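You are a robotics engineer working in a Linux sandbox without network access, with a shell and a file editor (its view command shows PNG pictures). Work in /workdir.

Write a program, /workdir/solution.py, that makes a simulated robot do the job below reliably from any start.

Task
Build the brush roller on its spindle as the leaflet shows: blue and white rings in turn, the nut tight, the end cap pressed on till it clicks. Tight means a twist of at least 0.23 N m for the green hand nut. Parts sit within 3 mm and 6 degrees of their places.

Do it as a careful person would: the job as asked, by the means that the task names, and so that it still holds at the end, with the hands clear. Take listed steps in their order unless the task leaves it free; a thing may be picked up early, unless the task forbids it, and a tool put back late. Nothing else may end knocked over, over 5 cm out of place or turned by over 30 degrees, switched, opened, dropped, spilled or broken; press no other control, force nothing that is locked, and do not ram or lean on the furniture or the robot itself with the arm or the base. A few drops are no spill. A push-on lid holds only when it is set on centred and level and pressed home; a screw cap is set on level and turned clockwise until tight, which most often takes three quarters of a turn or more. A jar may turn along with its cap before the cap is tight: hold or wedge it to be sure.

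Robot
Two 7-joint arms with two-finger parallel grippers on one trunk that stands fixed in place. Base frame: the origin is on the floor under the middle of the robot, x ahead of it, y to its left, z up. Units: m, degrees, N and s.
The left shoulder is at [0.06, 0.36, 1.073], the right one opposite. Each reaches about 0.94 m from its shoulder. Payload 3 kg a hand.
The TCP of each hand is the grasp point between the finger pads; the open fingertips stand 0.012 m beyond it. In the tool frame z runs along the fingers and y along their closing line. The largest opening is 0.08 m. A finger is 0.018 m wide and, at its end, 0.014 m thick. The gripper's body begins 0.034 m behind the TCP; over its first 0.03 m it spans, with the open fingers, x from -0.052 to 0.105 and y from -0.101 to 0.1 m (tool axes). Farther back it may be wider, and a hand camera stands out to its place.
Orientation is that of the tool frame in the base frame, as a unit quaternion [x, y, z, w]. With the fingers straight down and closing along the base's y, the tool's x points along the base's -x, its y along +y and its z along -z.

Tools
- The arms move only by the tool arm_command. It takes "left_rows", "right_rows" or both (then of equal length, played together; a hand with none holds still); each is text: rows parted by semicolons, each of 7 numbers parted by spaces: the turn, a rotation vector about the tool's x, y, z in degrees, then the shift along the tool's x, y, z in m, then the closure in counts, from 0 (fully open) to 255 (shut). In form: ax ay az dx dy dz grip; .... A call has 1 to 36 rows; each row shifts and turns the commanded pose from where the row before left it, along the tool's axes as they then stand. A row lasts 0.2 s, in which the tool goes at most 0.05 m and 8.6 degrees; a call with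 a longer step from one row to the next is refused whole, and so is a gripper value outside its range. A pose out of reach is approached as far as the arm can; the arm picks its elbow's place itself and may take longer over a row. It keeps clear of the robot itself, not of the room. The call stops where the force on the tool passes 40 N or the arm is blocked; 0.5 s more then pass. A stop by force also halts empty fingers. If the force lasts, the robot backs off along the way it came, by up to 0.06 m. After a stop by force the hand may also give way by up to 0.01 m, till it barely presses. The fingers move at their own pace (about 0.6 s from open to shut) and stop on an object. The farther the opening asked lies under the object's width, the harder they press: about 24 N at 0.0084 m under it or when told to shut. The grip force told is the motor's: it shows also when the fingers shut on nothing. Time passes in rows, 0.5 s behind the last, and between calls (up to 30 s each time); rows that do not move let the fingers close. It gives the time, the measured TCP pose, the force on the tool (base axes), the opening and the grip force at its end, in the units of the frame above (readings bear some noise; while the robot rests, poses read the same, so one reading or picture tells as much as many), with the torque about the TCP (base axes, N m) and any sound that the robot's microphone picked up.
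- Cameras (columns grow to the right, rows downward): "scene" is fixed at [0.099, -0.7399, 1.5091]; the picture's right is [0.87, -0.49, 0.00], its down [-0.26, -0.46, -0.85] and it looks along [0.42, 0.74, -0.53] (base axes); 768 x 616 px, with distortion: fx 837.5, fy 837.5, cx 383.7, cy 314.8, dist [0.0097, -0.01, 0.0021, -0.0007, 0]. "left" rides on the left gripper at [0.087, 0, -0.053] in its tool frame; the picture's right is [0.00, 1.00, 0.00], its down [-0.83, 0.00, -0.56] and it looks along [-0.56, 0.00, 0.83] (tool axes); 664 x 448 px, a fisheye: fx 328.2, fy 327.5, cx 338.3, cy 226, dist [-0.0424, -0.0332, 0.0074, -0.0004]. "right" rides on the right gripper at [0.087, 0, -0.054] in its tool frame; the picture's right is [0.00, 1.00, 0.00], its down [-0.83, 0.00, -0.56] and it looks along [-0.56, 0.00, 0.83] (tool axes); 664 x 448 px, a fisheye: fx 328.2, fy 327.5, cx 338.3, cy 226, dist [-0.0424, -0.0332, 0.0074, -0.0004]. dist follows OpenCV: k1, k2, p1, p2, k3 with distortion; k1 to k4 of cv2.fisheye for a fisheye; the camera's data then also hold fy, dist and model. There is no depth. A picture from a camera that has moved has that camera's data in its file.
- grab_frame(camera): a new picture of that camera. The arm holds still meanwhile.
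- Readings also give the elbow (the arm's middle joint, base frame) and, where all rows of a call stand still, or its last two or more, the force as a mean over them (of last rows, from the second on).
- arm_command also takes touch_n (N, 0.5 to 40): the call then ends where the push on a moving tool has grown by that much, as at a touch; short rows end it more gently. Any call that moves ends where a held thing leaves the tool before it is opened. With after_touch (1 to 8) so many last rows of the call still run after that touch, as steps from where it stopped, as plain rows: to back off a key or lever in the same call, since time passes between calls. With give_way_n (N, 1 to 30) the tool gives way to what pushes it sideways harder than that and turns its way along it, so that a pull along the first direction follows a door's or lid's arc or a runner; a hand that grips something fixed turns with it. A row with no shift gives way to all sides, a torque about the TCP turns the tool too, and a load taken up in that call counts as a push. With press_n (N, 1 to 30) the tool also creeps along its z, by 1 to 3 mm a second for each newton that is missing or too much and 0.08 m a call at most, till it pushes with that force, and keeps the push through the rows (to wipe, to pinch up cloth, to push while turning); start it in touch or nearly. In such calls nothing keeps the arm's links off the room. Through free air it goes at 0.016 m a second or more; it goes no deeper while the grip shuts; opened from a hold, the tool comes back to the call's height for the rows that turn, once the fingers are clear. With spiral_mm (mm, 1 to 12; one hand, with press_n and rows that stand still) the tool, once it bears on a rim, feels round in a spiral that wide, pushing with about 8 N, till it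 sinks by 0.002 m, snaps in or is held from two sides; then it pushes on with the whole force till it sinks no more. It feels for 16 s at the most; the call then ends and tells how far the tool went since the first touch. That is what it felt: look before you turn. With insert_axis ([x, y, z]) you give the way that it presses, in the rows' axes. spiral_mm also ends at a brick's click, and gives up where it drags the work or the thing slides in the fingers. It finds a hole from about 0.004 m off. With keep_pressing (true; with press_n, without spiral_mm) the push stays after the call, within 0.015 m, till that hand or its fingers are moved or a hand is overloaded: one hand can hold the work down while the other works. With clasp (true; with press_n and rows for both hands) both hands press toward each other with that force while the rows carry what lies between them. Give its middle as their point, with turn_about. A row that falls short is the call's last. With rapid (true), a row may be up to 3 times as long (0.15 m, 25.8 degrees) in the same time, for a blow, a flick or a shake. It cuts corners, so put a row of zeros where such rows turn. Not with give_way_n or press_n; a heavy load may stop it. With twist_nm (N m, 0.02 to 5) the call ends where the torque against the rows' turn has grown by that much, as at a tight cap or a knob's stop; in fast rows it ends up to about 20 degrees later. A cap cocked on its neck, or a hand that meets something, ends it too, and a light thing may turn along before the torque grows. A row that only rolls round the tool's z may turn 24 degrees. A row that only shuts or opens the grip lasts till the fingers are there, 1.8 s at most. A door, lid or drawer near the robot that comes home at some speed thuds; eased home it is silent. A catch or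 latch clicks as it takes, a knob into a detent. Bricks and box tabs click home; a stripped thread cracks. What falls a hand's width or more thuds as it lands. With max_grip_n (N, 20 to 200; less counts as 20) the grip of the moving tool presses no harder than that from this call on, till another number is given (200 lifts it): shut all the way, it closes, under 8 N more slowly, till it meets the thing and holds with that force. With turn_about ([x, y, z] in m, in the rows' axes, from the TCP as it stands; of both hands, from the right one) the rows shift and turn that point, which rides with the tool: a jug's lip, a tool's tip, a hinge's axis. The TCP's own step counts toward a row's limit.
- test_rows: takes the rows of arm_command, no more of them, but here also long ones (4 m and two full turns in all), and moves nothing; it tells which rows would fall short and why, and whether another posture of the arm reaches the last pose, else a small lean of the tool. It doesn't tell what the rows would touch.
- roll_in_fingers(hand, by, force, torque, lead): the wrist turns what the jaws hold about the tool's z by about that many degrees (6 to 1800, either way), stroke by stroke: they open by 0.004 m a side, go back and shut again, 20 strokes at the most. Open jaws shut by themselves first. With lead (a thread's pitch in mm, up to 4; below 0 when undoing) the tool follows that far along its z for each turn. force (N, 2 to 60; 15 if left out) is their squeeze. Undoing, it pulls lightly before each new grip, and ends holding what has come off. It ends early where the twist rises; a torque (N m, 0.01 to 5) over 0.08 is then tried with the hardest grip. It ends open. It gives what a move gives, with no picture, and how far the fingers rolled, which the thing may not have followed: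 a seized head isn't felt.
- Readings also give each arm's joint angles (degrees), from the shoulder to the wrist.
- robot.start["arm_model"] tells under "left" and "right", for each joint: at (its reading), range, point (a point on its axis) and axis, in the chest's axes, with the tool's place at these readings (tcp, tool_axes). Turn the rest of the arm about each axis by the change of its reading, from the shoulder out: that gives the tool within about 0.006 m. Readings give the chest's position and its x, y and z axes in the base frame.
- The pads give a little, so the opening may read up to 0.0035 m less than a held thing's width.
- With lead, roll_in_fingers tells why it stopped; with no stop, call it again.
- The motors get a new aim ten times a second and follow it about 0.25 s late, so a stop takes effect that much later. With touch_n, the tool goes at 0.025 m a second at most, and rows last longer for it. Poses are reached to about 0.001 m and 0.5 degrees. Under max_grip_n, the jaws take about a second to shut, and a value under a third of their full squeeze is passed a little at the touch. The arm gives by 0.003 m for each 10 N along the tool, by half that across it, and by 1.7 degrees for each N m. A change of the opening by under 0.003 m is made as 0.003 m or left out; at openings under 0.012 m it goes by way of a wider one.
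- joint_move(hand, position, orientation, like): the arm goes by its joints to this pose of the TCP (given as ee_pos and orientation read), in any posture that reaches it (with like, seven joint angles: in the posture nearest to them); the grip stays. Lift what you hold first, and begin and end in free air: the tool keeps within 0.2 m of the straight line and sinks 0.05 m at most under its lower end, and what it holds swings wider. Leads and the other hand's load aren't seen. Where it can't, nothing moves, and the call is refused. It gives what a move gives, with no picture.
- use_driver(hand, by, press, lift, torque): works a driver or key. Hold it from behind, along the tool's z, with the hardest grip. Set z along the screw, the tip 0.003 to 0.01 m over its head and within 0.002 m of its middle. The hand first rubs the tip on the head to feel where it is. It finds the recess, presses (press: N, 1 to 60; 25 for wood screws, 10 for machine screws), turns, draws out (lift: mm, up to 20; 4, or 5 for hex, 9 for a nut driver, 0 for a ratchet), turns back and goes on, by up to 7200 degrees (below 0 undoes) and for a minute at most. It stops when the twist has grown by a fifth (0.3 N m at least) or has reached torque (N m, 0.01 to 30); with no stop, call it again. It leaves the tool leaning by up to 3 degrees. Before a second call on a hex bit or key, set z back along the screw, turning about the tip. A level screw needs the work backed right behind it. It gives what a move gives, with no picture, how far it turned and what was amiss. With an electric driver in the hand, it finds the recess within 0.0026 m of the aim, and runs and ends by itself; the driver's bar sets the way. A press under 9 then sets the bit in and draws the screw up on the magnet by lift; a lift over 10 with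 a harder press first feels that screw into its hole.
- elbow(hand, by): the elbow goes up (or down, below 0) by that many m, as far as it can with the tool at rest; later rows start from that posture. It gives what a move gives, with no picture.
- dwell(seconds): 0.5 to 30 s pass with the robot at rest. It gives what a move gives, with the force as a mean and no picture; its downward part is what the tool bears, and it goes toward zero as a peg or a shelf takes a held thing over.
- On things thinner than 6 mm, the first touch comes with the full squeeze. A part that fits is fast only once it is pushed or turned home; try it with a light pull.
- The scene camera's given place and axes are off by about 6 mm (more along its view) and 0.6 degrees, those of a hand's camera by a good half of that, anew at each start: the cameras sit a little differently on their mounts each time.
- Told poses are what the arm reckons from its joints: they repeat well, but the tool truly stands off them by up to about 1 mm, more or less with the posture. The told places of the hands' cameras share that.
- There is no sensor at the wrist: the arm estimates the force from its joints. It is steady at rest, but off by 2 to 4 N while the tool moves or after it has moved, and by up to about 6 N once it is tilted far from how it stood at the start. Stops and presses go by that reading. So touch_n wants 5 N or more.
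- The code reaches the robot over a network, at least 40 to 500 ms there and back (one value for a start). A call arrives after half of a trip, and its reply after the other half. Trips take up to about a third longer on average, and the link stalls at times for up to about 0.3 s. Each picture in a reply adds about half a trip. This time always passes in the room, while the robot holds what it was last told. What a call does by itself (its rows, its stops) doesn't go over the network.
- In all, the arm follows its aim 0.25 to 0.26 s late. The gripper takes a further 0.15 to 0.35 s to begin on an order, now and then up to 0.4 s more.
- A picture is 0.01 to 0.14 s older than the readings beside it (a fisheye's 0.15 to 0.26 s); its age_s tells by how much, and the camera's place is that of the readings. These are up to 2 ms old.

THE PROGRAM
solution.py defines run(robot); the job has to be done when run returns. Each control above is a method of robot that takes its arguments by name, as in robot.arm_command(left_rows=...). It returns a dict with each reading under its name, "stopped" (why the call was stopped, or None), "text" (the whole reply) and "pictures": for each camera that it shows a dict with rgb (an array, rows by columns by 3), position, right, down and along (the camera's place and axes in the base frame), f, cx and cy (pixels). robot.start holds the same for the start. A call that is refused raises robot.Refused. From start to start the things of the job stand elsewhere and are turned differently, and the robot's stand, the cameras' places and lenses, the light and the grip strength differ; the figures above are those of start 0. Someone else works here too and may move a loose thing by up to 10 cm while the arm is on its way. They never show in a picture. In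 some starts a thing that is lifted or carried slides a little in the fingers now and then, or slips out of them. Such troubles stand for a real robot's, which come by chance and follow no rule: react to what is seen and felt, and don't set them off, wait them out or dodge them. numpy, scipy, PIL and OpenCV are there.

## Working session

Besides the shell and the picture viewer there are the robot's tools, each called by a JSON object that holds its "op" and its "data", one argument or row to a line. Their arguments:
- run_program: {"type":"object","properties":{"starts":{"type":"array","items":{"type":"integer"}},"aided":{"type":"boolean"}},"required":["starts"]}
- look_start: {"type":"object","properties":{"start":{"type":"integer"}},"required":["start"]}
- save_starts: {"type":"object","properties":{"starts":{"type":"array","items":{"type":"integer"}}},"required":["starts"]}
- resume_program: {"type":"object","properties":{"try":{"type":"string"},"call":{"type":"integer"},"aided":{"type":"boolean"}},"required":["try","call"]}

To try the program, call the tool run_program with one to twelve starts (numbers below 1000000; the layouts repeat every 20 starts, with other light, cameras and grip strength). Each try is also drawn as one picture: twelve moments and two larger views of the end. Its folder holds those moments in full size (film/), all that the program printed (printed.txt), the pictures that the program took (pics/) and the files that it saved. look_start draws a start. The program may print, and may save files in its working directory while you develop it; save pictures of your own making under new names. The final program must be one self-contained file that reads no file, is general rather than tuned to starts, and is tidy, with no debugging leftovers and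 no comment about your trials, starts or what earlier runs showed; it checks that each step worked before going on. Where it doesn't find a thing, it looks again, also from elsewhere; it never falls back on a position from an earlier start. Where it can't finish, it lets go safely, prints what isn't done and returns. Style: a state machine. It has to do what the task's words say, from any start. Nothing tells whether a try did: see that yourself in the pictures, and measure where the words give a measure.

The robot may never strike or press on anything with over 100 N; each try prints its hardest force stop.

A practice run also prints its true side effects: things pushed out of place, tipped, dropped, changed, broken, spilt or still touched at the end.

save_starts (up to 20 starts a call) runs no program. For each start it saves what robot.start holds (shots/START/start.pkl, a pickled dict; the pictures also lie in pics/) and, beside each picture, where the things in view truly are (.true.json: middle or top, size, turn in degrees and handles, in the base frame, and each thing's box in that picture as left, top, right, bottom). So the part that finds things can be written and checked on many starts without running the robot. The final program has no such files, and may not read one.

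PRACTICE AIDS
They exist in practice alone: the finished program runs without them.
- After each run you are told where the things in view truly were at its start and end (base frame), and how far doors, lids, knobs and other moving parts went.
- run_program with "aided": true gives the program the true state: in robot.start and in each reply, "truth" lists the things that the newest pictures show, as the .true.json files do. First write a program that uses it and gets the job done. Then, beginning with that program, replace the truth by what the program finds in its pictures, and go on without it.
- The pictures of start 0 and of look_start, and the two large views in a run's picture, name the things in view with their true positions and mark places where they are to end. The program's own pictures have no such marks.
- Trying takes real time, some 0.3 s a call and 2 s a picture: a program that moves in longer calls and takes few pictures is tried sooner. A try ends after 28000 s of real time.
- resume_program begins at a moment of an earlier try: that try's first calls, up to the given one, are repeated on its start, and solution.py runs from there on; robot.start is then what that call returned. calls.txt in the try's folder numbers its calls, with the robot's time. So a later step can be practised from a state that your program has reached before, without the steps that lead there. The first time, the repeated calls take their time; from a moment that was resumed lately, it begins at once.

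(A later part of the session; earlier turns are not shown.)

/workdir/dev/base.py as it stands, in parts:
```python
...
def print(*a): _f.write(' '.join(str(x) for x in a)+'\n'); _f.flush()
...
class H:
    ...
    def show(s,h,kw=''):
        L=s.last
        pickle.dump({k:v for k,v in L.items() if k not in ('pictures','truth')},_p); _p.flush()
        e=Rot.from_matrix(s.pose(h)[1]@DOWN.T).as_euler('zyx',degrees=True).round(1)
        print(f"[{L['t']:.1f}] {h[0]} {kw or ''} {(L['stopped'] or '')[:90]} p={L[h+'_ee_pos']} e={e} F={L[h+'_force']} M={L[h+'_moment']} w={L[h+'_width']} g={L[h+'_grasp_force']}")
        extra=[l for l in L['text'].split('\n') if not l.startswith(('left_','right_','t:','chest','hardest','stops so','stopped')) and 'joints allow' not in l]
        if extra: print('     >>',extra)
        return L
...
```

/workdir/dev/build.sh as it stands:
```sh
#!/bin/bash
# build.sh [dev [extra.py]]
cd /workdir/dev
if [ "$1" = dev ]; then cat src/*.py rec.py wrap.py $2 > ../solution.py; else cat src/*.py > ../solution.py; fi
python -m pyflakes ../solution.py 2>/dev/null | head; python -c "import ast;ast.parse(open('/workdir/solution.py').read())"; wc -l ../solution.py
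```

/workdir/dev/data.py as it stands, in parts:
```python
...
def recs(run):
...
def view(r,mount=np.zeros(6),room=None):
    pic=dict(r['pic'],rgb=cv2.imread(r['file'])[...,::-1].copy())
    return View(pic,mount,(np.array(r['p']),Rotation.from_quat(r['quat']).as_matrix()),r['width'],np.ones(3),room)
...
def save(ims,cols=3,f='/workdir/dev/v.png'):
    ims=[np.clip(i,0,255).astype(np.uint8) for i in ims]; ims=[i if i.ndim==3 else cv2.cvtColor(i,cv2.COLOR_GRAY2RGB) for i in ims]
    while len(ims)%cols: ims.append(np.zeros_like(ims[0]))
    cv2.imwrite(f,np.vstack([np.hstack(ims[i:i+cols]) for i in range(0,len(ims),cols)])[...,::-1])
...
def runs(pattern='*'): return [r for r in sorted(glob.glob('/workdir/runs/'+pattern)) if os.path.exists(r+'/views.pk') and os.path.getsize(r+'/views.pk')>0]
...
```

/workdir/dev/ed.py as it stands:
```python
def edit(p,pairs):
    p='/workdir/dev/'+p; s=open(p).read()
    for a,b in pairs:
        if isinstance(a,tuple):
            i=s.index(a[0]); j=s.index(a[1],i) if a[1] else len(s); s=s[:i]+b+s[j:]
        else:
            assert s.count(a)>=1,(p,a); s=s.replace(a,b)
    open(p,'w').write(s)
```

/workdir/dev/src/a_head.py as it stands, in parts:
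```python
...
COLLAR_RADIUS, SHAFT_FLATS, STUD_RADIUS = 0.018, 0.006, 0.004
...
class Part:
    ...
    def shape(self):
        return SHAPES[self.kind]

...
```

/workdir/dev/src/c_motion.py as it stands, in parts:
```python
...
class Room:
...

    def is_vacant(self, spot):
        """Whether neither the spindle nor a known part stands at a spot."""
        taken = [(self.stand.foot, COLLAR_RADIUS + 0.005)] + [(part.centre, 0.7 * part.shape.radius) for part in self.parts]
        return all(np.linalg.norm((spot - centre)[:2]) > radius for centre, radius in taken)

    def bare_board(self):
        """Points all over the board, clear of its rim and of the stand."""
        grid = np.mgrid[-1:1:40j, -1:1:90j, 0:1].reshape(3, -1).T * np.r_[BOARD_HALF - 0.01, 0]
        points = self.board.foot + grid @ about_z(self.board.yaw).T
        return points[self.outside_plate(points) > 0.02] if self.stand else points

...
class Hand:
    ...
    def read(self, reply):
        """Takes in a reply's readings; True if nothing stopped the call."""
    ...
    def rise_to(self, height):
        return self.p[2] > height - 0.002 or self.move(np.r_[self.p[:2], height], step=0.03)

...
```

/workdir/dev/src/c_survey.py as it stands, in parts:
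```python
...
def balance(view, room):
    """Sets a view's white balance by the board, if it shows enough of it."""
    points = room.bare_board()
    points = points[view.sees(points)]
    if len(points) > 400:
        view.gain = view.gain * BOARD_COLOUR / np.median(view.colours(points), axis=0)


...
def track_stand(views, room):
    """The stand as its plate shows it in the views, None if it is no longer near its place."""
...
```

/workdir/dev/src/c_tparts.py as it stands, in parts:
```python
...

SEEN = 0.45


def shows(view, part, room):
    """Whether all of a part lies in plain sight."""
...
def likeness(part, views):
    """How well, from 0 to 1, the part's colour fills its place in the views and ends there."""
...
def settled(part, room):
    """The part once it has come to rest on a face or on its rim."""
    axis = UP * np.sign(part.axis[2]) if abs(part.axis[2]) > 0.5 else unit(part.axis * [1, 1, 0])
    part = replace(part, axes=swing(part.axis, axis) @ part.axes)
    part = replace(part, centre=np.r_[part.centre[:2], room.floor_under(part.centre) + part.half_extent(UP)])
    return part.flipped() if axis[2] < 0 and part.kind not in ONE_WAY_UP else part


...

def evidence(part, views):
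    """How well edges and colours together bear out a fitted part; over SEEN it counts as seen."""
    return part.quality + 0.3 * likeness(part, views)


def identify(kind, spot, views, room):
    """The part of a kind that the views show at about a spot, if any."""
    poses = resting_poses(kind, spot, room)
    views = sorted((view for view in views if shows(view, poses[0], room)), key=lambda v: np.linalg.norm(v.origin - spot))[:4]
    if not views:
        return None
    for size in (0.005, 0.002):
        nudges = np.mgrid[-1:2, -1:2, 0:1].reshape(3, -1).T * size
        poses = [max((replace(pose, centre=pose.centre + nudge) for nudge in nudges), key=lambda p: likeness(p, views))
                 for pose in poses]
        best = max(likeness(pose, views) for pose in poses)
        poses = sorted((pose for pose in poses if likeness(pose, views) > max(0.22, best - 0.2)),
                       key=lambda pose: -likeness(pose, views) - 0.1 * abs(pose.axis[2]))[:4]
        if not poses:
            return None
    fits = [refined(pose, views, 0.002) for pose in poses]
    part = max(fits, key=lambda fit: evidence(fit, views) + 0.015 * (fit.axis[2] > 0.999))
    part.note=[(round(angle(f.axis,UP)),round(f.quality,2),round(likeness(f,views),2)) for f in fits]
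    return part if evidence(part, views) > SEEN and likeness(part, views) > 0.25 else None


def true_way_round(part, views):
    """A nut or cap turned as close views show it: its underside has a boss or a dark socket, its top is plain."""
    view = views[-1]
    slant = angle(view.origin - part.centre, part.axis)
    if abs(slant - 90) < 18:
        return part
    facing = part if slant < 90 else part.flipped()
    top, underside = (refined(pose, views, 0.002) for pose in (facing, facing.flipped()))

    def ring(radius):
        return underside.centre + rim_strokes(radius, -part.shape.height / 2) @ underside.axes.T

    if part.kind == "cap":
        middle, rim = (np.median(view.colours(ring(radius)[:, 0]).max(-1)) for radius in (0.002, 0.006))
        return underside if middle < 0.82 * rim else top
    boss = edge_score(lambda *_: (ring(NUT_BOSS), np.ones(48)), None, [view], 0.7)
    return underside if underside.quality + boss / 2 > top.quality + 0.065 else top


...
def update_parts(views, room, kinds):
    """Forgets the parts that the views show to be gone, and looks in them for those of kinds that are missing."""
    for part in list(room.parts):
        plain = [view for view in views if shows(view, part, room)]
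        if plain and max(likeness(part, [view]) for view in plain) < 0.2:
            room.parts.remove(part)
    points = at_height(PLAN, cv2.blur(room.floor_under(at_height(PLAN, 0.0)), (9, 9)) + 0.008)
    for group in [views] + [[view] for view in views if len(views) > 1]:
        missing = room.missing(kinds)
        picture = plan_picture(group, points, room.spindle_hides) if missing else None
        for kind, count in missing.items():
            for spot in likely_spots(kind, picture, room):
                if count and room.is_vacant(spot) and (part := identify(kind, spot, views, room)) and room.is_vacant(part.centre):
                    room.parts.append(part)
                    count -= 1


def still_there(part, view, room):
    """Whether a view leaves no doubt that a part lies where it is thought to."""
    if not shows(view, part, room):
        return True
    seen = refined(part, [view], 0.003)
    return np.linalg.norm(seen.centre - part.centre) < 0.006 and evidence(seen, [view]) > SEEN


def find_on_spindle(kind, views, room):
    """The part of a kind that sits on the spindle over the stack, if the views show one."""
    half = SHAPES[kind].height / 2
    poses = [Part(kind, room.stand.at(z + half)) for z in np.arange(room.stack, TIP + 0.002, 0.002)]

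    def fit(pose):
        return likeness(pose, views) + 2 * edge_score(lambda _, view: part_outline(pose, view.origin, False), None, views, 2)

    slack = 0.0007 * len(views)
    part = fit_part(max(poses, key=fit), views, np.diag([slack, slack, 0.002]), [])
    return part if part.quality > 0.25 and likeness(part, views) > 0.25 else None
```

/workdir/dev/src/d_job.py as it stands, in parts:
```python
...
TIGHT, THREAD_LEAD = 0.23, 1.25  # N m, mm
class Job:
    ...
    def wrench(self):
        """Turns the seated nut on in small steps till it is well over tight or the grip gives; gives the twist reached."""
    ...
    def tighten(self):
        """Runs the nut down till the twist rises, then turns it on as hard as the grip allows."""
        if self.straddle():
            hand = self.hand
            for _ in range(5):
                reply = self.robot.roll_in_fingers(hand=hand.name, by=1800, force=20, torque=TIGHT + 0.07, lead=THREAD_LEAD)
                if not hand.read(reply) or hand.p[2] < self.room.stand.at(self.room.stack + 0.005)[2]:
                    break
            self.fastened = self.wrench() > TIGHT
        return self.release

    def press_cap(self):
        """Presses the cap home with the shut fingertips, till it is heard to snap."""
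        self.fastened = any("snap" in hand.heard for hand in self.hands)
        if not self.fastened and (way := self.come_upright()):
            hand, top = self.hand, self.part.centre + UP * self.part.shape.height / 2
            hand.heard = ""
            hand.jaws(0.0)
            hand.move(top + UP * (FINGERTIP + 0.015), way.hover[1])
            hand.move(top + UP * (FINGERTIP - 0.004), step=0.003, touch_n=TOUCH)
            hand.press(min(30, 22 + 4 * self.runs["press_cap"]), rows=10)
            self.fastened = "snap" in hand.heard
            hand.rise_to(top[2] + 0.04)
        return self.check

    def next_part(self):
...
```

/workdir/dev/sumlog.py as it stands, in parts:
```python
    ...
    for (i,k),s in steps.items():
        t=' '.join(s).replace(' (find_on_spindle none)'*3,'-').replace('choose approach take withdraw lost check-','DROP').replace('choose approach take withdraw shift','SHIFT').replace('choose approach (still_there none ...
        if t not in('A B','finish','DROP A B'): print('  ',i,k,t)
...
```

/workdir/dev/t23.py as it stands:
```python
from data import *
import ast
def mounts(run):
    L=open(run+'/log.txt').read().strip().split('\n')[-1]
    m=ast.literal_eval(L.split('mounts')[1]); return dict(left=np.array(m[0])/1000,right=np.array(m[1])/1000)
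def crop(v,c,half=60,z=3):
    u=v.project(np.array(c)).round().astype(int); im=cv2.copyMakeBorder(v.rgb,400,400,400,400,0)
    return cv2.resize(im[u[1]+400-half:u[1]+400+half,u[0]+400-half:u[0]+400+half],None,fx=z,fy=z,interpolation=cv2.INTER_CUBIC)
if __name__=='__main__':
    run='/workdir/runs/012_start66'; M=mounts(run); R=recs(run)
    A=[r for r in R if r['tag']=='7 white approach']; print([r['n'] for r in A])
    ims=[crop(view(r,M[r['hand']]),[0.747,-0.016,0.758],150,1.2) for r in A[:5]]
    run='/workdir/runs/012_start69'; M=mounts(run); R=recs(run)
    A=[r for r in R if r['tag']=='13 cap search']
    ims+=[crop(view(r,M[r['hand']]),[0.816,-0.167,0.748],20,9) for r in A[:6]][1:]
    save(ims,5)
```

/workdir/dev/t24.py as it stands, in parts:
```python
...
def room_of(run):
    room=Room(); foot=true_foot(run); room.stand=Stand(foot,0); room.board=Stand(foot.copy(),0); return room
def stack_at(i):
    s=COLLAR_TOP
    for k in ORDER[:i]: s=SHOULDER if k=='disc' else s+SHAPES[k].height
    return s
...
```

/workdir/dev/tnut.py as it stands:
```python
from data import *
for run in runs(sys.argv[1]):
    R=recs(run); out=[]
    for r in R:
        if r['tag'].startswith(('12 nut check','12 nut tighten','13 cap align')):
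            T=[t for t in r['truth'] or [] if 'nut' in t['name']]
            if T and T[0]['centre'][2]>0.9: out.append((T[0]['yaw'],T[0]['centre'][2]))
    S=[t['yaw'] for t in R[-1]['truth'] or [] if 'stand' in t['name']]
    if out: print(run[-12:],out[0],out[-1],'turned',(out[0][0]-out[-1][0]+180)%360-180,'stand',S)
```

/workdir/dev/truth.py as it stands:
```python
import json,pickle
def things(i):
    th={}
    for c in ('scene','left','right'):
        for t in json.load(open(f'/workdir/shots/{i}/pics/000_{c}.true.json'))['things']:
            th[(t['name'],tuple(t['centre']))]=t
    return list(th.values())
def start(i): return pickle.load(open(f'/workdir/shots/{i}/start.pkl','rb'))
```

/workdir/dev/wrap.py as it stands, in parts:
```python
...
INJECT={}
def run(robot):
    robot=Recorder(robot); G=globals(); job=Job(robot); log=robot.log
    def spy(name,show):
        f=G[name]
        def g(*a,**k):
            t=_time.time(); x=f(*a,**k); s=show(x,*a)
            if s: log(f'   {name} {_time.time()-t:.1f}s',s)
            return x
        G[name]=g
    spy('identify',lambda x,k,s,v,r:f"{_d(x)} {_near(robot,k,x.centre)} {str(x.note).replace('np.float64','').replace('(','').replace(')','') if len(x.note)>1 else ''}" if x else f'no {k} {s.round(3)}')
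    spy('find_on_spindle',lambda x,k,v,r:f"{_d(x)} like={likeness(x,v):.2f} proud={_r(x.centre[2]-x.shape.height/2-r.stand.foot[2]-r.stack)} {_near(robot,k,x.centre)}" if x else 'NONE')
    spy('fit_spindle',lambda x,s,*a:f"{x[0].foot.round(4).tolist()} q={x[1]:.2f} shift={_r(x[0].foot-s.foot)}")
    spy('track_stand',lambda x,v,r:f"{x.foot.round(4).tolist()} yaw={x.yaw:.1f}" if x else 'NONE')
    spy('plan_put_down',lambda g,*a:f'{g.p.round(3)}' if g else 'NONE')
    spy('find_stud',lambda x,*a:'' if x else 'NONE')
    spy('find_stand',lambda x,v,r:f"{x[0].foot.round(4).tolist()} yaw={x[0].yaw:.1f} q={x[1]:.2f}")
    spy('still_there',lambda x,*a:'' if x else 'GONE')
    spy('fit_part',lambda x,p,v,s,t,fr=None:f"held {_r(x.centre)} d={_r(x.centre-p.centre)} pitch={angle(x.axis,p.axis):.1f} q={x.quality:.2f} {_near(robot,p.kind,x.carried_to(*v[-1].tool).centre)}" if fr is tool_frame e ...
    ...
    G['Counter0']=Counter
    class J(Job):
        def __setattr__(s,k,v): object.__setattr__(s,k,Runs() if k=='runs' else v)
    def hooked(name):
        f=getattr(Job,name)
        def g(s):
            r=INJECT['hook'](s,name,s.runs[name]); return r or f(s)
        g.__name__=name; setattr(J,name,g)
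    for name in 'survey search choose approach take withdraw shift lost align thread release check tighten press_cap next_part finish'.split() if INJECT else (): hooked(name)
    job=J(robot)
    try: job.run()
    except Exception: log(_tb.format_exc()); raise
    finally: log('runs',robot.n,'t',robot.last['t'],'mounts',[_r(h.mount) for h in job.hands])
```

```bash
cd /workdir/dev; sed -i "s/t=' '.join(s)/t=' '.join(s).replace(' (find_on_spindle none)'*3,'-').replace('choose approach take withdraw lost check-','DROP').replace('choose approach take withdraw shift','SHIFT').replace('choose approach (still_there none) withdraw','GONE').replace('choose approach withdraw','REDO')/; s/if t not in('A B','finish')/if t not in('A B','finish','DROP A B')/" sumlog.py; python sumlog.py '017*' | cut -c1-400 | grep -v "   min" ; python tnut.py '017*'
```

```text
## 017_start105 runs 974 t 1669.3 mounts [[-1.1, -2.2, 6.7, -3.6, -1.6, -0.5], [-5.0, 1.3, -2.9, 3.8, -3.4, -0.8]]
   1 blue DROP A (slid [-0.1, 0.3, 3.6]) B
   2 spacer DROP A thread [#170 touch 0.9498] [#171 sank 0.9387] release check
   5 blue DROP choose search A B
   6 spacer choose search DROP A B
   7 white choose search DROP A B
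   8 spacer choose search DROP A B
   9 blue choose search choose search choose search choose search choose search choose search (INJECT none)
   10 disc search DROP A B
   11 bush DROP choose approach take withdraw [#796 LEFT 0.8745] lost check- A B
   12 nut DROP A B tighten [#892 torque 0.9625] release check
   13 cap DROP A thread [#963 touch 0.9844] [#964 sank 0.9786] [snap] release check press_cap check
## 017_start108 runs 843 t 1371.9 mounts [[-1.4, 4.1, -1.1, 3.2, -1.2, 0.1], [0.3, -0.1, -4.3, -2.3, 6.0, -1.4]]
   0 cog DROP A thread [#74 touch 0.9491] [#75 sank 0.9384] release check
   1 blue GONE DROP A B
   10 disc DROP A thread [#568 touch 0.9492] [#569 sank 0.9381] release check
   12 nut DROP A B tighten [#686 torque 0.9617] release check
   13 cap DROP choose search REDO SHIFT SHIFT choose approach take [#814 touch 0.7625] withdraw align B press_cap [#836 touch 0.9929] [snap] check
## 017_start110 runs 910 t 1485.9 mounts [[-0.2, 3.0, -3.8, 2.1, 5.2, 3.1], [1.9, 1.0, -6.7, 9.5, 3.2, 1.2]]
   1 blue GONE DROP A thread [#129 touch 0.9505] [#130 sank 0.9385] release check
   3 white DROP A thread [#227 touch 0.9499] [#228 sank 0.9388] release check
   4 spacer choose approach take [#243 touch 0.7781] [#244 touch 0.778] withdraw choose approach take [#254 touch 0.7782] [#255 touch 0.7781] withdraw DROP A B
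   9 blue GONE DROP A B
   11 bush DROP SHIFT REDO SHIFT A B
   12 nut DROP REDO SHIFT GONE choose search SHIFT A B tighten [#802 torque 0.9584] release check
   13 cap DROP REDO REDO SHIFT A thread [#893 touch 0.9787] release check press_cap [#903 touch 0.9929] [snap] check
## 017_start112 runs 897 t 1589.4 mounts [[-0.5, -2.5, 1.7, 1.5, -1.3, 6.2], [1.1, -0.1, -1.8, -3.1, 3.2, 2.6]]
   0 cog DROP A thread [#74 touch 0.9513] [#75 sank 0.9383] release check
   7 white DROP choose search A B
   8 spacer choose search DROP A B
   9 blue choose search choose search choose search choose search choose search choose search (INJECT none)
   10 disc search DROP A thread [#703 touch 0.9493] [#704 sank 0.9385] release check
   12 nut DROP A B tighten [#819 torque 0.9639] release check
   13 cap DROP A thread [#886 touch 0.9844] [#887 sank 0.9764] [snap] release check press_cap check
017_start105 (-52.0, 0.964) (-90.0, 0.956) turned 38.0 stand [-91.0]
017_start108 (170.0, 0.964) (130.0, 0.956) turned 40.0 stand [-91.0]
017_start110 (19.0, 0.964) (-14.0, 0.956) turned 33.0 stand [-91.0]
017_start112 (-170.0, 0.964) (150.0, 0.956) turned 40.0 stand [-91.0]
```

```bash
cd /workdir/runs && sed -n '/5 blue choose 1$/,/5 blue check/p' 017_start105/log.txt | grep "plan_grasp\|INJECT" | cut -c1-200; sed -n '/7 white choose 1$/,/7 white search/p' 017_start112/log.txt | grep "plan_grasp\|INJECT\|identify" | cut -c1-200; grep "INJECT drop" 017_start112/log.txt | head -8; sed -n '/4 spacer choose 1$/,/4 spacer lost/p' 017_start110/log.txt | grep "plan_grasp\|INJECT\|identify\|touch" | cut -c1-220
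```

```text
   plan_grasp 0.1s blue [0.558, 0.2023, 0.7574] tilt=0 q=0.62 -> left yaw=-20 lean=0 open=0.071 cost=0.0 put=None
   plan_grasp 0.1s blue [0.4425, 0.1615, 0.7477] tilt=0 q=0.63 -> left yaw=-30 lean=0 open=0.071 cost=0.0 put=None
   INJECT drop [0.442 0.162 1.063] [13. 18.  0.]
   plan_grasp 0.1s white [0.5512, -0.2756, 0.7587] tilt=0 q=0.50 -> right yaw=10 lean=0 open=0.071 cost=0.0 put=None
   identify 0.2s white [0.5524, -0.2761, 0.7576] tilt=0 q=0.48 err=[0.4, -1.1, -0.4] tilt=0 
   INJECT drop [ 0.551 -0.276  0.902] [0. 0. 0.]
   identify 0.2s white [0.5495, -0.275, 0.7583] tilt=0 q=0.51 err=[-0.5, -1.0, 0.3] tilt=0 
   INJECT drop [0.659 0.086 0.944] [0. 0. 0.]
   INJECT drop [0.761 0.026 0.88 ] [0. 0. 0.]
   INJECT drop [0.625 0.287 1.003] [0. 0. 0.]
   INJECT drop [ 0.584 -0.183  0.911] [0. 0. 0.]
   INJECT drop [0.571 0.207 1.064] [-9.  6.  0.]
   INJECT drop [0.476 0.149 0.958] [0. 0. 0.]
   INJECT drop [0.626 0.236 1.064] [10. 22.  0.]
   INJECT drop [ 0.551 -0.276  0.902] [0. 0. 0.]
   plan_grasp 0.4s spacer [0.7927, 0.2952, 0.7561] tilt=0 q=0.57 -> left yaw=-10 lean=0 open=0.045 cost=0.1 put=None
   plan_grasp 0.2s spacer [0.6074, 0.222, 0.7563] tilt=0 q=0.56 -> left yaw=-10 lean=0 open=0.045 cost=0.0 put=None
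   plan_grasp 0.2s spacer [0.7377, -0.1971, 0.7564] tilt=0 q=0.57 -> right yaw=10 lean=0 open=0.045 cost=0.0 put=None
   identify 0.3s spacer [0.7927, 0.295, 0.7571] tilt=0 q=0.58 err=[0.7, 1.0, 1.1] tilt=0 [0, 0.58, 1.0, 90, 0.37, 0.96, 90, 0.37, 0.96, 90, 0.35, 0.96]
#243 380s l {'touch_n': 7} p=[0.7932, 0.2948, 0.7781] e=[-9.9, 0.2, -0.2] F=[-0.3, -1.2, 0.9] Mz=0.21 w=0.045 g=0.1 STOP  the force on the tool changed by as much as was asked 
#244 382s l {'touch_n': 7} p=[0.793, 0.2949, 0.778] e=[-10.0, -0.0, -0.3] F=[0.1, -0.5, 1.1] Mz=0.17 w=0.045 g=0.1 STOP  the force on the tool changed by as much as was asked 
   plan_grasp 0.2s spacer [0.6074, 0.222, 0.7563] tilt=0 q=0.56 -> left yaw=-10 lean=0 open=0.045 cost=0.0 put=None
   plan_grasp 0.2s spacer [0.7377, -0.1971, 0.7564] tilt=0 q=0.57 -> right yaw=10 lean=0 open=0.045 cost=0.0 put=None
   plan_grasp 0.3s spacer [0.7927, 0.295, 0.7571] tilt=0 q=0.58 -> left yaw=20 lean=0 open=0.045 cost=0.3 put=None
   identify 0.3s spacer [0.7929, 0.2952, 0.7573] tilt=0 q=0.57 err=[0.9, 1.2, 1.3] tilt=0 [0, 0.57, 1.0, 90, 0.35, 0.95, 90, 0.35, 0.96, 90, 0.35, 0.94]
#254 394s l {'touch_n': 7} p=[0.7932, 0.295, 0.7782] e=[19.9, -0.0, 0.1] F=[-0.1, 0.1, 0.0] Mz=0.16 w=0.045 g=0.0 STOP  the force on the tool changed by as much as was asked 
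#255 395s l {'touch_n': 7} p=[0.7931, 0.2947, 0.7781] e=[20.0, -0.1, -0.2] F=[-0.3, 0.0, -0.4] Mz=0.11 w=0.045 g=0.0 STOP  the force on the tool changed by as much as was asked 
   plan_grasp 0.2s spacer [0.6074, 0.222, 0.7563] tilt=0 q=0.56 -> left yaw=-10 lean=0 open=0.045 cost=0.0 put=None
   plan_grasp 0.2s spacer [0.7377, -0.1971, 0.7564] tilt=0 q=0.57 -> right yaw=10 lean=0 open=0.045 cost=0.0 put=None
   plan_grasp 0.3s spacer [0.7929, 0.2952, 0.7573] tilt=0 q=0.57 -> left yaw=50 lean=0 open=0.045 cost=0.6 put=None
   identify 0.3s spacer [0.7925, 0.295, 0.758] tilt=0 q=0.55 err=[0.5, 1.0, 2.0] tilt=0 [0, 0.55, 1.0, 90, 0.35, 0.97, 90, 0.35, 0.98, 90, 0.34, 0.9]
#265 408s l {'touch_n': 7} p=[0.7924, 0.2951, 0.7656] e=[50.2, 0.2, -0.2] F=[-0.3, 0.0, -0.4] Mz=0.19 w=0.045 g=0.0  
   INJECT drop [0.794 0.295 1.064] [-9. -7.  0.]
```

```bash
cd /workdir/dev && cat > show.py <<'EOF'
from data import *
# show.py run n1 n2 ... : the pictures of these calls, half size
run=runs(sys.argv[1])[0]; R={r['n']:r for r in recs(run)}; ims=[]
for a in sys.argv[2:]:
    n=min(R,key=lambda n:abs(n-int(a))); im=cv2.imread(R[n]['file'])[...,::-1].copy()
    if len(sys.argv)>4: im=cv2.resize(im,None,fx=0.6,fy=0.6,interpolation=cv2.INTER_AREA)
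    cv2.putText(im,f"{n} {R[n]['tag']}",(3,14),0,0.5,(255,255,0),1); ims.append(im)
save(ims,min(3,len(ims)))
EOF
python show.py '017_start110' 240 242
```

```text
(no output)
```

View /workdir/dev/v.png

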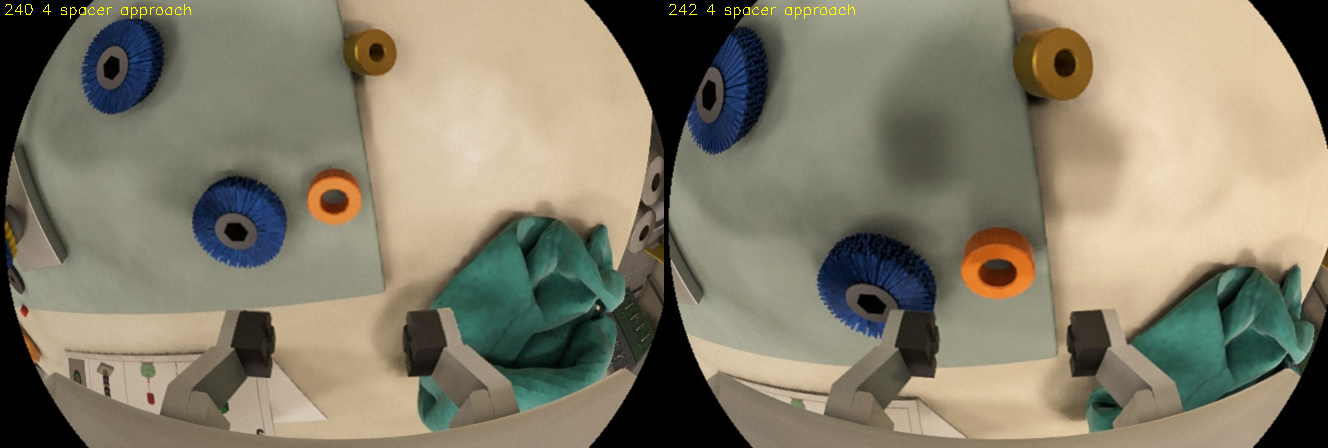

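```bash
cd /workdir/dev && sed -n '/5 blue choose 1$/,/5 blue align/p' ../runs/017_start112/log.txt | grep "plan_grasp\|INJECT\|identify\|dwel" | cut -c1-200; cat > trk.py <<'EOF'
from data import *
run=runs(sys.argv[1])[0]; last=None
for r in recs(run):
    T=sorted((tuple(t['centre']),t['tilt']) for t in r['truth'] or [] if sys.argv[2] in t['name'].replace('brush','') and t['centre'][2]<0.785)
    if int(sys.argv[3])<=r['n']<=int(sys.argv[4]) and T!=last: print(r['n'],r['tag'],T)
    last=T
EOF
python trk.py 017_start112 blue 300 520 | cut -c1-150 | head -24
```

```text
   plan_grasp 0.2s blue [0.4805, 0.1486, 0.7546] tilt=13 q=0.60 -> left yaw=-20 lean=0 open=0.071 cost=0.9 put=None
   plan_grasp 0.1s blue [0.7222, 0.1894, 0.7589] tilt=0 q=0.62 -> left yaw=-10 lean=0 open=0.071 cost=0.0 put=None
   identify 0.3s blue [0.4805, 0.1476, 0.7555] tilt=12 q=0.62 err=[0.5, -0.4, 1.5] tilt=13 [12, 0.62, 0.92, 12, 0.62, 0.92]
   INJECT drop [0.476 0.149 0.958] [0. 0. 0.]
#290 455s l dwel{'seconds': 3} p=[0.4685, 0.1492, 1.0641] e=[-20.8, -12.2, 4.6] F=[0.7, 2.0, 0.3] Mz=-0.29 w=0.0606 g=0.1  
   identify 0.5s blue [0.7076, 0.1737, 0.7777] tilt=90 q=0.33 err=[-14.4, -15.3, 19.7] tilt=0 [90, 0.33, 0.8, 90, 0.33, 0.79, 90, 0.32, 0.76, 90, 0.34, 0.47]
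   plan_grasp 0.2s blue [0.7222, 0.1894, 0.7589] tilt=0 q=0.62 -> left yaw=50 lean=40 open=0.071 cost=8.6 put=None
   plan_grasp 0.0s blue [0.7076, 0.1737, 0.7777] tilt=90 q=0.33 -> left yaw=41 lean=-120 open=0.067 cost=1.0 put=52
   identify 0.1s blue [0.7235, 0.1893, 0.7593] tilt=0 q=0.57 err=[1.5, 0.3, 1.3] tilt=0 
312 5 blue align [((0.179, 0.032, 0.054), 180)]
```

```bash
cd /workdir/dev && python - <<'EOF'
from ed import edit
edit('src/c_motion.py',[
(("    def is_vacant(self","    def bare_board"),'''    def is_vacant(self, spot, kind):
        """Whether a part of a kind that is seen at a spot is neither the spindle nor a part that is known already."""
        taken = [(part.centre, (1.2 if part.kind == kind else 0.7) * part.shape.radius) for part in self.parts]
        taken.append((self.stand.foot, COLLAR_RADIUS + 0.005))
        return all(np.linalg.norm((spot - centre)[:2]) > radius for centre, radius in taken)

'''),])
edit('src/c_tparts.py',[
("""                if count and room.is_vacant(spot) and (part := identify(kind, spot, views, room)) and room.is_vacant(part.centre):
""","""                part = identify(kind, spot, views, room) if count and room.is_vacant(spot, kind) else None
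                if part and room.is_vacant(part.centre, kind):
"""),])
EOF
cat > t35.py <<'EOF'
from t23 import *
from t24 import room_of,stack_at
import collections
G=sys.modules['data'].__dict__
exec(open('src/c_tparts.py').read().replace("return part if part.quality > 0.25 and likeness(part, views) > 0.25 else None","return part"),G)
S=collections.defaultdict(list)
for run in sum([runs(a) for a in sys.argv[1:]],[]):
    M=mounts(run); R=recs(run); room=room_of(run); gain={'left':np.ones(3),'right':np.ones(3)}
    for r in R:
        i,k,s=r['tag'].split()
        if s!='check' or int(i)>9 and run[-3:] in('105','112'): continue
        v=view(r,M[r['hand']],room); v.gain=gain[r['hand']]; balance(v,room); gain[r['hand']]=v.gain
        room.stack=stack_at(int(i)); room.stand=track_stand([v],room) or room.stand
        on=any(k in t['name'].replace('brush','') and 'stand' not in t['name'] and t['centre'][2]>0.75+room.stack and np.linalg.norm(np.array(t['centre'][:2])-room.stand.foot[:2])<0.01 for t in r['truth'])
        p=G['find_on_spindle'](k,[v],room); S[k,on].append((p.quality,likeness(p,[v])))
for (k,on),x in sorted(S.items()):
    x=np.array(x); e=x[:,0]+0.3*x[:,1]; print(k,on,len(x),'q',x[:,0].min().round(2),x[:,0].max().round(2),'like',x[:,1].min().round(2),x[:,1].max().round(2),'ev',np.sort(e)[[0,1,-2,-1]].round(2))
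EOF
python t35.py '01[567]*'
```

```text
blue False 33 q 0.19 0.29 like 0.0 0.0 ev [0.19 0.21 0.29 0.29]
blue True 46 q 0.41 0.53 like 0.88 0.96 ev [0.68 0.69 0.77 0.79]
bush False 24 q 0.15 0.24 like 0.0 0.02 ev [0.15 0.15 0.23 0.24]
bush True 14 q 0.48 0.52 like 0.49 0.88 ev [0.64 0.72 0.77 0.78]
cap False 6 q 0.21 0.3 like 0.0 0.0 ev [0.21 0.21 0.29 0.3 ]
cap True 26 q 0.62 0.67 like 0.95 1.0 ev [0.92 0.92 0.97 0.97]
cog False 12 q 0.16 0.25 like 0.0 0.09 ev [0.16 0.18 0.21 0.25]
cog True 16 q 0.44 0.49 like 0.96 1.0 ev [0.74 0.75 0.78 0.78]
disc False 6 q 0.26 0.48 like -0.14 0.03 ev [0.27 0.27 0.42 0.43]
disc True 14 q 0.39 0.44 like 0.9 0.98 ev [0.68 0.68 0.72 0.73]
nut False 6 q 0.18 0.23 like 0.0 0.0 ev [0.18 0.19 0.23 0.23]
nut True 28 q 0.49 0.54 like 0.88 0.96 ev [0.75 0.75 0.81 0.82]
spacer False 48 q 0.19 0.32 like 0.0 0.0 ev [0.19 0.2  0.32 0.32]
spacer True 64 q 0.44 0.59 like 0.81 1.0 ev [0.69 0.72 0.86 0.87]
white False 24 q 0.11 0.35 like -0.2 0.48 ev [0.16 0.19 0.34 0.34]
white True 32 q 0.3 0.35 like 0.68 0.89 ev [0.52 0.53 0.59 0.6 ]
```

```bash
cd /workdir/dev && python - <<'EOF'
from ed import edit
edit('src/c_tparts.py',[
("SEEN = 0.45\n\n\n",""),
(("def evidence(","def identify"),'''def evidence(part, views):
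    """How well edges and colours together bear out a fitted part."""
    return part.quality + 0.3 * likeness(part, views)


def is_seen(part, views):
    return evidence(part, views) > 0.44 and likeness(part, views) > 0.25


'''),
(("    part.note=","\n\ndef true_way_round"),"    return part if is_seen(part, views) else None\n"),
("and evidence(seen, [view]) > SEEN","and is_seen(seen, [view])"),
("    return part if part.quality > 0.25 and likeness(part, views) > 0.25 else None","    return part if is_seen(part, views) else None"),
])
edit('src/d_job.py',[
("            self.fastened = self.wrench() > TIGHT\n","""            twist = self.wrench()
            self.fastened = twist > TIGHT
            print(f"The nut took a twist of {twist:.2f} N m.")
"""),
("""            hand.rise_to(top[2] + 0.04)
""","""            hand.rise_to(top[2] + 0.04)
        print("The cap clicked." if self.fastened else "The cap has not clicked yet.")
"""),
])
edit('wrap.py',[(" {str(x.note).replace('np.float64','').replace('(','').replace(')','') if len(x.note)>1 else ''}",""),("next_part finish'","next_part finish ease_on reseat put_back'")])
EOF
cat > inj3.py <<'EOF'

def _hook(job,state,n,S={}):
    key=(job.step,state,n); room=job.room
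    def off(st,*d): return replace(st,foot=st.foot+[*d,0])
    if key==(1,'align',1): room.stand=off(room.stand,0,0.05)
    if key==(2,'check',1): room.stand=off(room.stand,0.03,-0.04)
    if key in((3,'thread',1),(5,'thread',1),(10,'thread',1)): job.stud=replace(job.stud,yaw=job.stud.yaw+28)
    if key in((5,'ease_on',1),(10,'ease_on',1)): return job.release
    if key==(6,'align',1): return job.put_back
    if key==(7,'thread',1): job.stud=off(job.stud,0.004,0.004)
    if key==(8,'thread',1): job.stud=off(job.stud,0.0,0.009)
    if key==(11,'thread',1): job.stud=off(job.stud,0.006,0.0)
    if key==(12,'thread',1): job.stud=off(job.stud,0.0,0.007)
    if key==(13,'thread',1): job.stud=off(job.stud,-0.005,0.003)
INJECT['hook']=_hook
EOF
./build.sh dev inj3.py
```

```text
1881 ../solution.py
```

{"op": "run_program", "data": {
  "starts": [113,114,115],
  "aided": true
}}

```text
start 113: the program ran to its end; ended at 1258 s after 597 calls; force stops 0; side effects: none; picture: runs/018_start113/film.png
truly, at the start (base frame, m): yellow drive cog middle [0.737, 0.282, 0.756], turned 4.0 degrees; stiff blue brush ring middle [0.465, 0.24, 0.748], turned 162.0 degrees; orange spacer middle [0.66, 0.364, 0.756], turned -105.0 degrees; soft white brush ring middle [0.62, -0.253, 0.758], turned 176.0 degrees; orange spacer middle [0.471, 0.337, 0.746], turned -179.0 degrees; stiff blue brush ring middle [0.522, 0.102, 0.758], turned 173.0 degrees; orange spacer middle [0.678, -0.256, 0.756], turned 178.0 degrees; soft white brush ring middle [0.575, -0.166, 0.758], turned 21.0 degrees; orange spacer middle [0.743, -0.163, 0.756], turned 36.0 degrees; stiff blue brush ring middle [0.658, 0.262, 0.758], turned -73.0 degrees; black guard disc middle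 [0.567, -0.078, 0.754], turned 71.0 degrees; brass bush middle [0.751, 0.205, 0.756], turned -50.0 degrees; green hand nut middle [0.648, -0.164, 0.757], turned 21.0 degrees; red end cap middle [0.736, -0.046, 0.757], turned 130.0 degrees; spindle stand middle [0.64, 0.035, 0.861], turned -90.0 degrees; scrubber roller kit board middle [0.64, 0.035, 0.745], turned -90.0 degrees
truly, at the end (base frame, m): yellow drive cog middle [0.641, 0.035, 0.792], turned -30.0 degrees; stiff blue brush ring middle [0.641, 0.034, 0.861], turned 156.0 degrees; orange spacer middle [0.641, 0.035, 0.903], turned -126.0 degrees; soft white brush ring middle [0.641, 0.034, 0.889], turned -150.0 degrees; orange spacer middle [0.641, 0.034, 0.875], turned -179.0 degrees; stiff blue brush ring middle [0.64, 0.034, 0.806], turned 150.0 degrees; orange spacer middle [0.641, 0.035, 0.82], turned -143.0 degrees; soft white brush ring middle [0.641, 0.034, 0.834], turned 83.0 degrees; orange spacer middle [0.641, 0.035, 0.847], turned 56.0 degrees; stiff blue brush ring middle [0.641, 0.035, 0.917], turned -90.0 degrees; black guard disc middle [0.641, 0.034, 0.929], turned 100.0 degrees; brass bush middle [0.641, 0.035, 0.943], turned -72.0 degrees; green hand nut middle [0.641, 0.034, 0.956], turned 4.0 degrees; red end cap middle [0.641, 0.034, 0.972], turned 170.0 degrees
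Step 1: the yellow drive cog is on.
Step 2: the blue brush ring is on.
Step 3: the orange spacer is on.
Step 4: the white brush ring is on.
Step 5: the orange spacer is on.
Step 6: the blue brush ring is on.
Step 7: the orange spacer is on.
Step 8: the white brush ring is on.
Step 9: the orange spacer is on.
Step 10: the blue brush ring is on.
Step 11: the black guard disc is on.
Step 12: the brass bush is on.
The nut took a twist of 0.43 N m.
Step 13: the green hand nut is on.
The cap clicked.
Step 14: the red end cap is on.
The brush roller is built.

start 114: the program ran to its end; ended at 1116 s after 596 calls; force stops 0; side effects: none; picture: runs/018_start114/film.png
truly, at the start (base frame, m): yellow drive cog middle [0.552, 0.06, 0.756], turned -90.0 degrees; stiff blue brush ring middle [0.483, 0.204, 0.754], turned -53.0 degrees; orange spacer middle [0.736, 0.173, 0.756], turned 19.0 degrees; soft white brush ring middle [0.535, -0.196, 0.758], turned -66.0 degrees; orange spacer middle [0.72, 0.125, 0.756], turned 78.0 degrees; stiff blue brush ring middle [0.648, 0.119, 0.758], turned 91.0 degrees; orange spacer middle [0.617, -0.264, 0.756], turned 106.0 degrees; soft white brush ring middle [0.543, -0.32, 0.758], turned -19.0 degrees; orange spacer middle [0.62, -0.158, 0.756], turned 50.0 degrees; stiff blue brush ring middle [0.588, 0.254, 0.758], turned 173.0 degrees; black guard disc middle [0.744, -0.283, 0.754], turned -87.0 degrees; brass bush middle [0.472, 0.122, 0.746], turned -170.0 degrees; green hand nut middle [0.756, -0.165, 0.757], turned -178.0 degrees; red end cap middle [0.689, -0.299, 0.757], turned 86.0 degrees; spindle stand middle [0.64, -0.065, 0.861], turned -90.0 degrees; scrubber roller kit board middle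 [0.64, -0.065, 0.745], turned -90.0 degrees
truly, at the end (base frame, m): yellow drive cog middle [0.64, -0.065, 0.792], turned -90.0 degrees; stiff blue brush ring middle [0.64, -0.065, 0.806], turned -90.0 degrees; orange spacer middle [0.641, -0.065, 0.875], turned -21.0 degrees; soft white brush ring middle [0.641, -0.065, 0.889], turned -32.0 degrees; orange spacer middle [0.641, -0.065, 0.847], turned 18.0 degrees; stiff blue brush ring middle [0.641, -0.065, 0.861], turned 82.0 degrees; orange spacer middle [0.641, -0.066, 0.903], turned 126.0 degrees; soft white brush ring middle [0.641, -0.065, 0.834], turned 30.0 degrees; stiff blue brush ring middle [0.641, -0.066, 0.917], turned 149.0 degrees; black guard disc middle [0.641, -0.066, 0.929], turned -33.0 degrees; brass bush middle [0.641, -0.065, 0.943], turned -168.0 degrees; green hand nut middle [0.641, -0.065, 0.956], turned 169.0 degrees; red end cap middle [0.641, -0.065, 0.972], turned 107.0 degrees
Step 1: the yellow drive cog is on.
Step 2: the blue brush ring is on.
Step 3: the orange spacer is on.
Step 4: the white brush ring is on.
Step 5: the orange spacer is on.
Step 6: the blue brush ring is on.
Step 7: the orange spacer is on.
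Step 8: the white brush ring is on.
Step 9: the orange spacer is on.
Step 10: the blue brush ring is on.
Step 11: the black guard disc is on.
Step 12: the brass bush is on.
The nut took a twist of 0.42 N m.
Step 13: the green hand nut is on.
The cap clicked.
Step 14: the red end cap is on.
The brush roller is built.

start 115: the program ran to its end; ended at 1341 s after 639 calls; force stops 0; side effects: none; picture: runs/018_start115/film.png
truly, at the start (base frame, m): yellow drive cog middle [0.555, 0.147, 0.756], turned 11.0 degrees; stiff blue brush ring middle [0.552, 0.245, 0.758], turned -90.0 degrees; orange spacer middle [0.478, 0.214, 0.746], turned 173.0 degrees; soft white brush ring middle [0.551, -0.078, 0.758], turned -27.0 degrees; orange spacer middle [0.49, 0.153, 0.752], turned -107.0 degrees; stiff blue brush ring middle [0.731, 0.226, 0.758], turned 81.0 degrees; orange spacer middle [0.552, -0.255, 0.756], turned -90.0 degrees; soft white brush ring middle [0.552, -0.175, 0.758], turned -90.0 degrees; orange spacer middle [0.705, -0.224, 0.756], turned -77.0 degrees; stiff blue brush ring middle [0.711, 0.325, 0.758], turned -42.0 degrees; black guard disc middle [0.658, -0.115, 0.754], turned 154.0 degrees; brass bush middle [0.66, 0.171, 0.756], turned 118.0 degrees; green hand nut middle [0.761, -0.174, 0.757], turned -137.0 degrees; red end cap middle [0.63, -0.24, 0.757], turned -42.0 degrees; orange towel middle [0.842, -0.42, 0.763], its own corners [[0.818, -0.464, 0.743], [0.951, -0.535, 0.751], [0.955, -0.469, 0.765], [0.705, -0.408, 0.743]], 26% lying open; spindle stand middle [0.64, 0.035, 0.861], turned -90.0 degrees
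truly, at the end (base frame, m): yellow drive cog middle [0.644, 0.032, 0.792], turned -33.0 degrees; stiff blue brush ring middle [0.644, 0.032, 0.861], turned -21.0 degrees; orange spacer middle [0.644, 0.032, 0.875], turned -49.0 degrees; soft white brush ring middle [0.644, 0.032, 0.889], turned -25.0 degrees; orange spacer middle [0.644, 0.032, 0.82], turned -112.0 degrees; stiff blue brush ring middle [0.644, 0.033, 0.917], turned 88.0 degrees; orange spacer middle [0.644, 0.032, 0.903], turned -73.0 degrees; soft white brush ring middle [0.644, 0.032, 0.834], turned -29.0 degrees; orange spacer middle [0.643, 0.032, 0.847], turned -19.0 degrees; stiff blue brush ring middle [0.645, 0.032, 0.806], turned -93.0 degrees; black guard disc middle [0.644, 0.032, 0.929], turned -154.0 degrees; brass bush middle [0.644, 0.032, 0.943], turned 158.0 degrees; green hand nut middle [0.644, 0.032, 0.956], turned -154.0 degrees; red end cap middle [0.644, 0.032, 0.973], turned -24.0 degrees
Step 1: the yellow drive cog is on.
Step 2: the blue brush ring is on.
Step 3: the orange spacer is on.
Step 4: the white brush ring is on.
Step 5: the orange spacer is on.
Step 6: the blue brush ring is on.
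Step 7: the orange spacer is on.
Step 8: the white brush ring is on.
Step 9: the orange spacer is on.
Step 10: the blue brush ring is on.
Step 11: the black guard disc is on.
The brass bush slipped from the fingers.
Step 12: the brass bush is on.
The nut took a twist of 0.44 N m.
Step 13: the green hand nut is on.
The cap clicked.
Step 14: the red end cap is on.
The brush roller is built.
```

```bash
cd /workdir/dev; python sumlog.py '018*' | cut -c1-500 | grep -v "   min" ; python tnut.py '018*'
```

```text
## 018_start113 runs 597 t 1258.0 mounts [[-1.9, 0.2, -3.7, 5.4, 1.8, 0.8], [0.9, -0.5, -1.1, -1.6, 4.2, -0.2]]
   1 blue A (track_stand none) (find_stud none) seek_stand align B
   2 spacer A B (track_stand none) seek_stand check
   3 white A thread [#160 touch 0.9502] [#161 sank 0.9496] ease_on [#164 touch 0.9504] [#165 sank 0.948] [#168 touch 0.9503] [#169 sank 0.9476] [#172 touch 0.9503] [#173 sank 0.9386] release check
   5 blue A thread [#224 touch 0.9501] [#225 sank 0.9498] ease_on release check reseat [#241 touch 0.9469] [#242 sank 0.948] ease_on [#245 touch 0.9482] [#246 sank 0.947] [#249 touch 0.9482] [#250 sank 0.9383] release check
   6 spacer A put_back A B
   7 white A thread [#316 touch 0.9854] [#317 sank 0.949] ease_on [#320 touch 0.9505] [#321 sank 0.9384] release check
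   8 spacer A thread [#347 touch 0.9861] [#348 sank 0.9497] ease_on align B
   10 disc A thread [#410 touch 0.9522] ease_on release check reseat [#427 touch 0.9476] [#428 sank 0.9481] ease_on [#431 touch 0.9489] [#432 sank 0.948] [#435 touch 0.9461] [#436 sank 0.9385] release check
   11 bush A thread [#462 touch 0.9858] ease_on align B
   12 nut A thread [#500 touch 0.9861] ease_on align B tighten [#529 torque 0.9596] release check
   13 cap A thread [#574 touch 0.9871] ease_on align thread [#586 touch 0.9871] [#587 sank 0.979] [snap] release check press_cap check
## 018_start114 runs 596 t 1115.5 mounts [[-3.0, -0.7, 0.9, 0.8, -4.9, -4.8], [-1.3, 1.7, -0.7, 5.2, 0.4, 0.2]]
   1 blue A (track_stand none) (find_stud none) seek_stand align [#86 #86 joint_move REFUSED it found no way there; nothing moved ] [#88 #88 joint_move REFUSED it found no way there; nothing moved ] B
   2 spacer A B (track_stand none) seek_stand check
   3 white A thread [#163 touch 0.9498] [#164 sank 0.9491] ease_on [#167 touch 0.9497] [#168 sank 0.9488] [#171 touch 0.9484] [#172 sank 0.9422] release check reseat release check
   5 blue A thread [#238 touch 0.9502] [#239 sank 0.9488] ease_on release check reseat [#255 touch 0.9476] [#256 sank 0.9477] ease_on [#259 touch 0.9488] [#260 sank 0.947] [#263 touch 0.9489] [#264 sank 0.9392] release check
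   6 spacer A put_back A B
   7 white A thread [#330 touch 0.9859] [#331 sank 0.9501] ease_on [#334 touch 0.9509] [#335 sank 0.9384] release check
   8 spacer A thread [#360 touch 0.9859] ease_on align B
   10 disc A thread [#424 touch 0.9499] [#425 sank 0.9495] ease_on release check reseat [#441 touch 0.9472] [#442 sank 0.9478] ease_on [#445 touch 0.9467] [#446 sank 0.9457] [#449 touch 0.9482] [#450 sank 0.9449] release check
   11 bush A thread [#479 touch 0.9871] ease_on align B
   12 nut A thread [#517 touch 0.9856] ease_on align B tighten [#546 torque 0.9624] release check
   13 cap A thread [#585 touch 0.9865] [#586 sank 0.9786] [snap] release check press_cap check
## 018_start115 runs 639 t 1340.7 mounts [[1.9, -2.7, 1.0, -5.2, -3.7, 0.2], [2.1, 2.4, 0.9, 0.3, 0.4, -8.3]]
   0 cog GONE choose search A B
   1 blue A (track_stand none) (find_stud none) seek_stand align B
   2 spacer A B (track_stand none) seek_stand check
   3 white A thread [#183 touch 0.9535] [#184 sank 0.9524] ease_on [#187 touch 0.9533] [#188 sank 0.9503] [#191 touch 0.9536] [#192 sank 0.9504] [#195 touch 0.9528] [#196 sank 0.9389] release check
   5 blue A thread [#247 touch 0.9494] [#248 sank 0.9492] ease_on release check reseat [#264 touch 0.9461] [#265 sank 0.9463] ease_on [#268 touch 0.9457] [#269 sank 0.9438] release check reseat release check
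   6 spacer A put_back [#304 touch 0.7549] A B
   7 white A thread [#352 touch 0.9869] [#353 sank 0.951] ease_on [#356 touch 0.9529] [#357 sank 0.9391] release check
   8 spacer A thread [#382 touch 0.9861] [#383 sank 0.9504] ease_on align B
   9 blue A (slid [-0.1, -0.1, 3.6]) B
   10 disc A thread [#446 touch 0.952] ease_on release check reseat [#463 touch 0.9484] [#464 sank 0.9493] ease_on [#467 touch 0.948] [#468 sank 0.947] [#471 touch 0.9479] [#472 sank 0.9454] release check
   11 bush choose approach take withdraw [#492 LEFT 0.8566] lost check- A thread [#522 touch 0.9852] ease_on align B
   12 nut A thread [#560 touch 0.9861] ease_on align thread [#572 touch 0.9856] [#573 sank 0.9697] release check tighten [#590 torque 0.9649] release check
   13 cap A thread [#628 touch 0.9873] [#629 sank 0.9807] release [snap] check press_cap check
018_start113 (41.0, 0.964) (4.0, 0.956) turned 37.0 stand [-90.0]
018_start114 (-158.0, 0.964) (169.0, 0.956) turned 33.0 stand [-90.0]
018_start115 (-119.0, 0.964) (-154.0, 0.956) turned 35.0 stand [-92.0]
```

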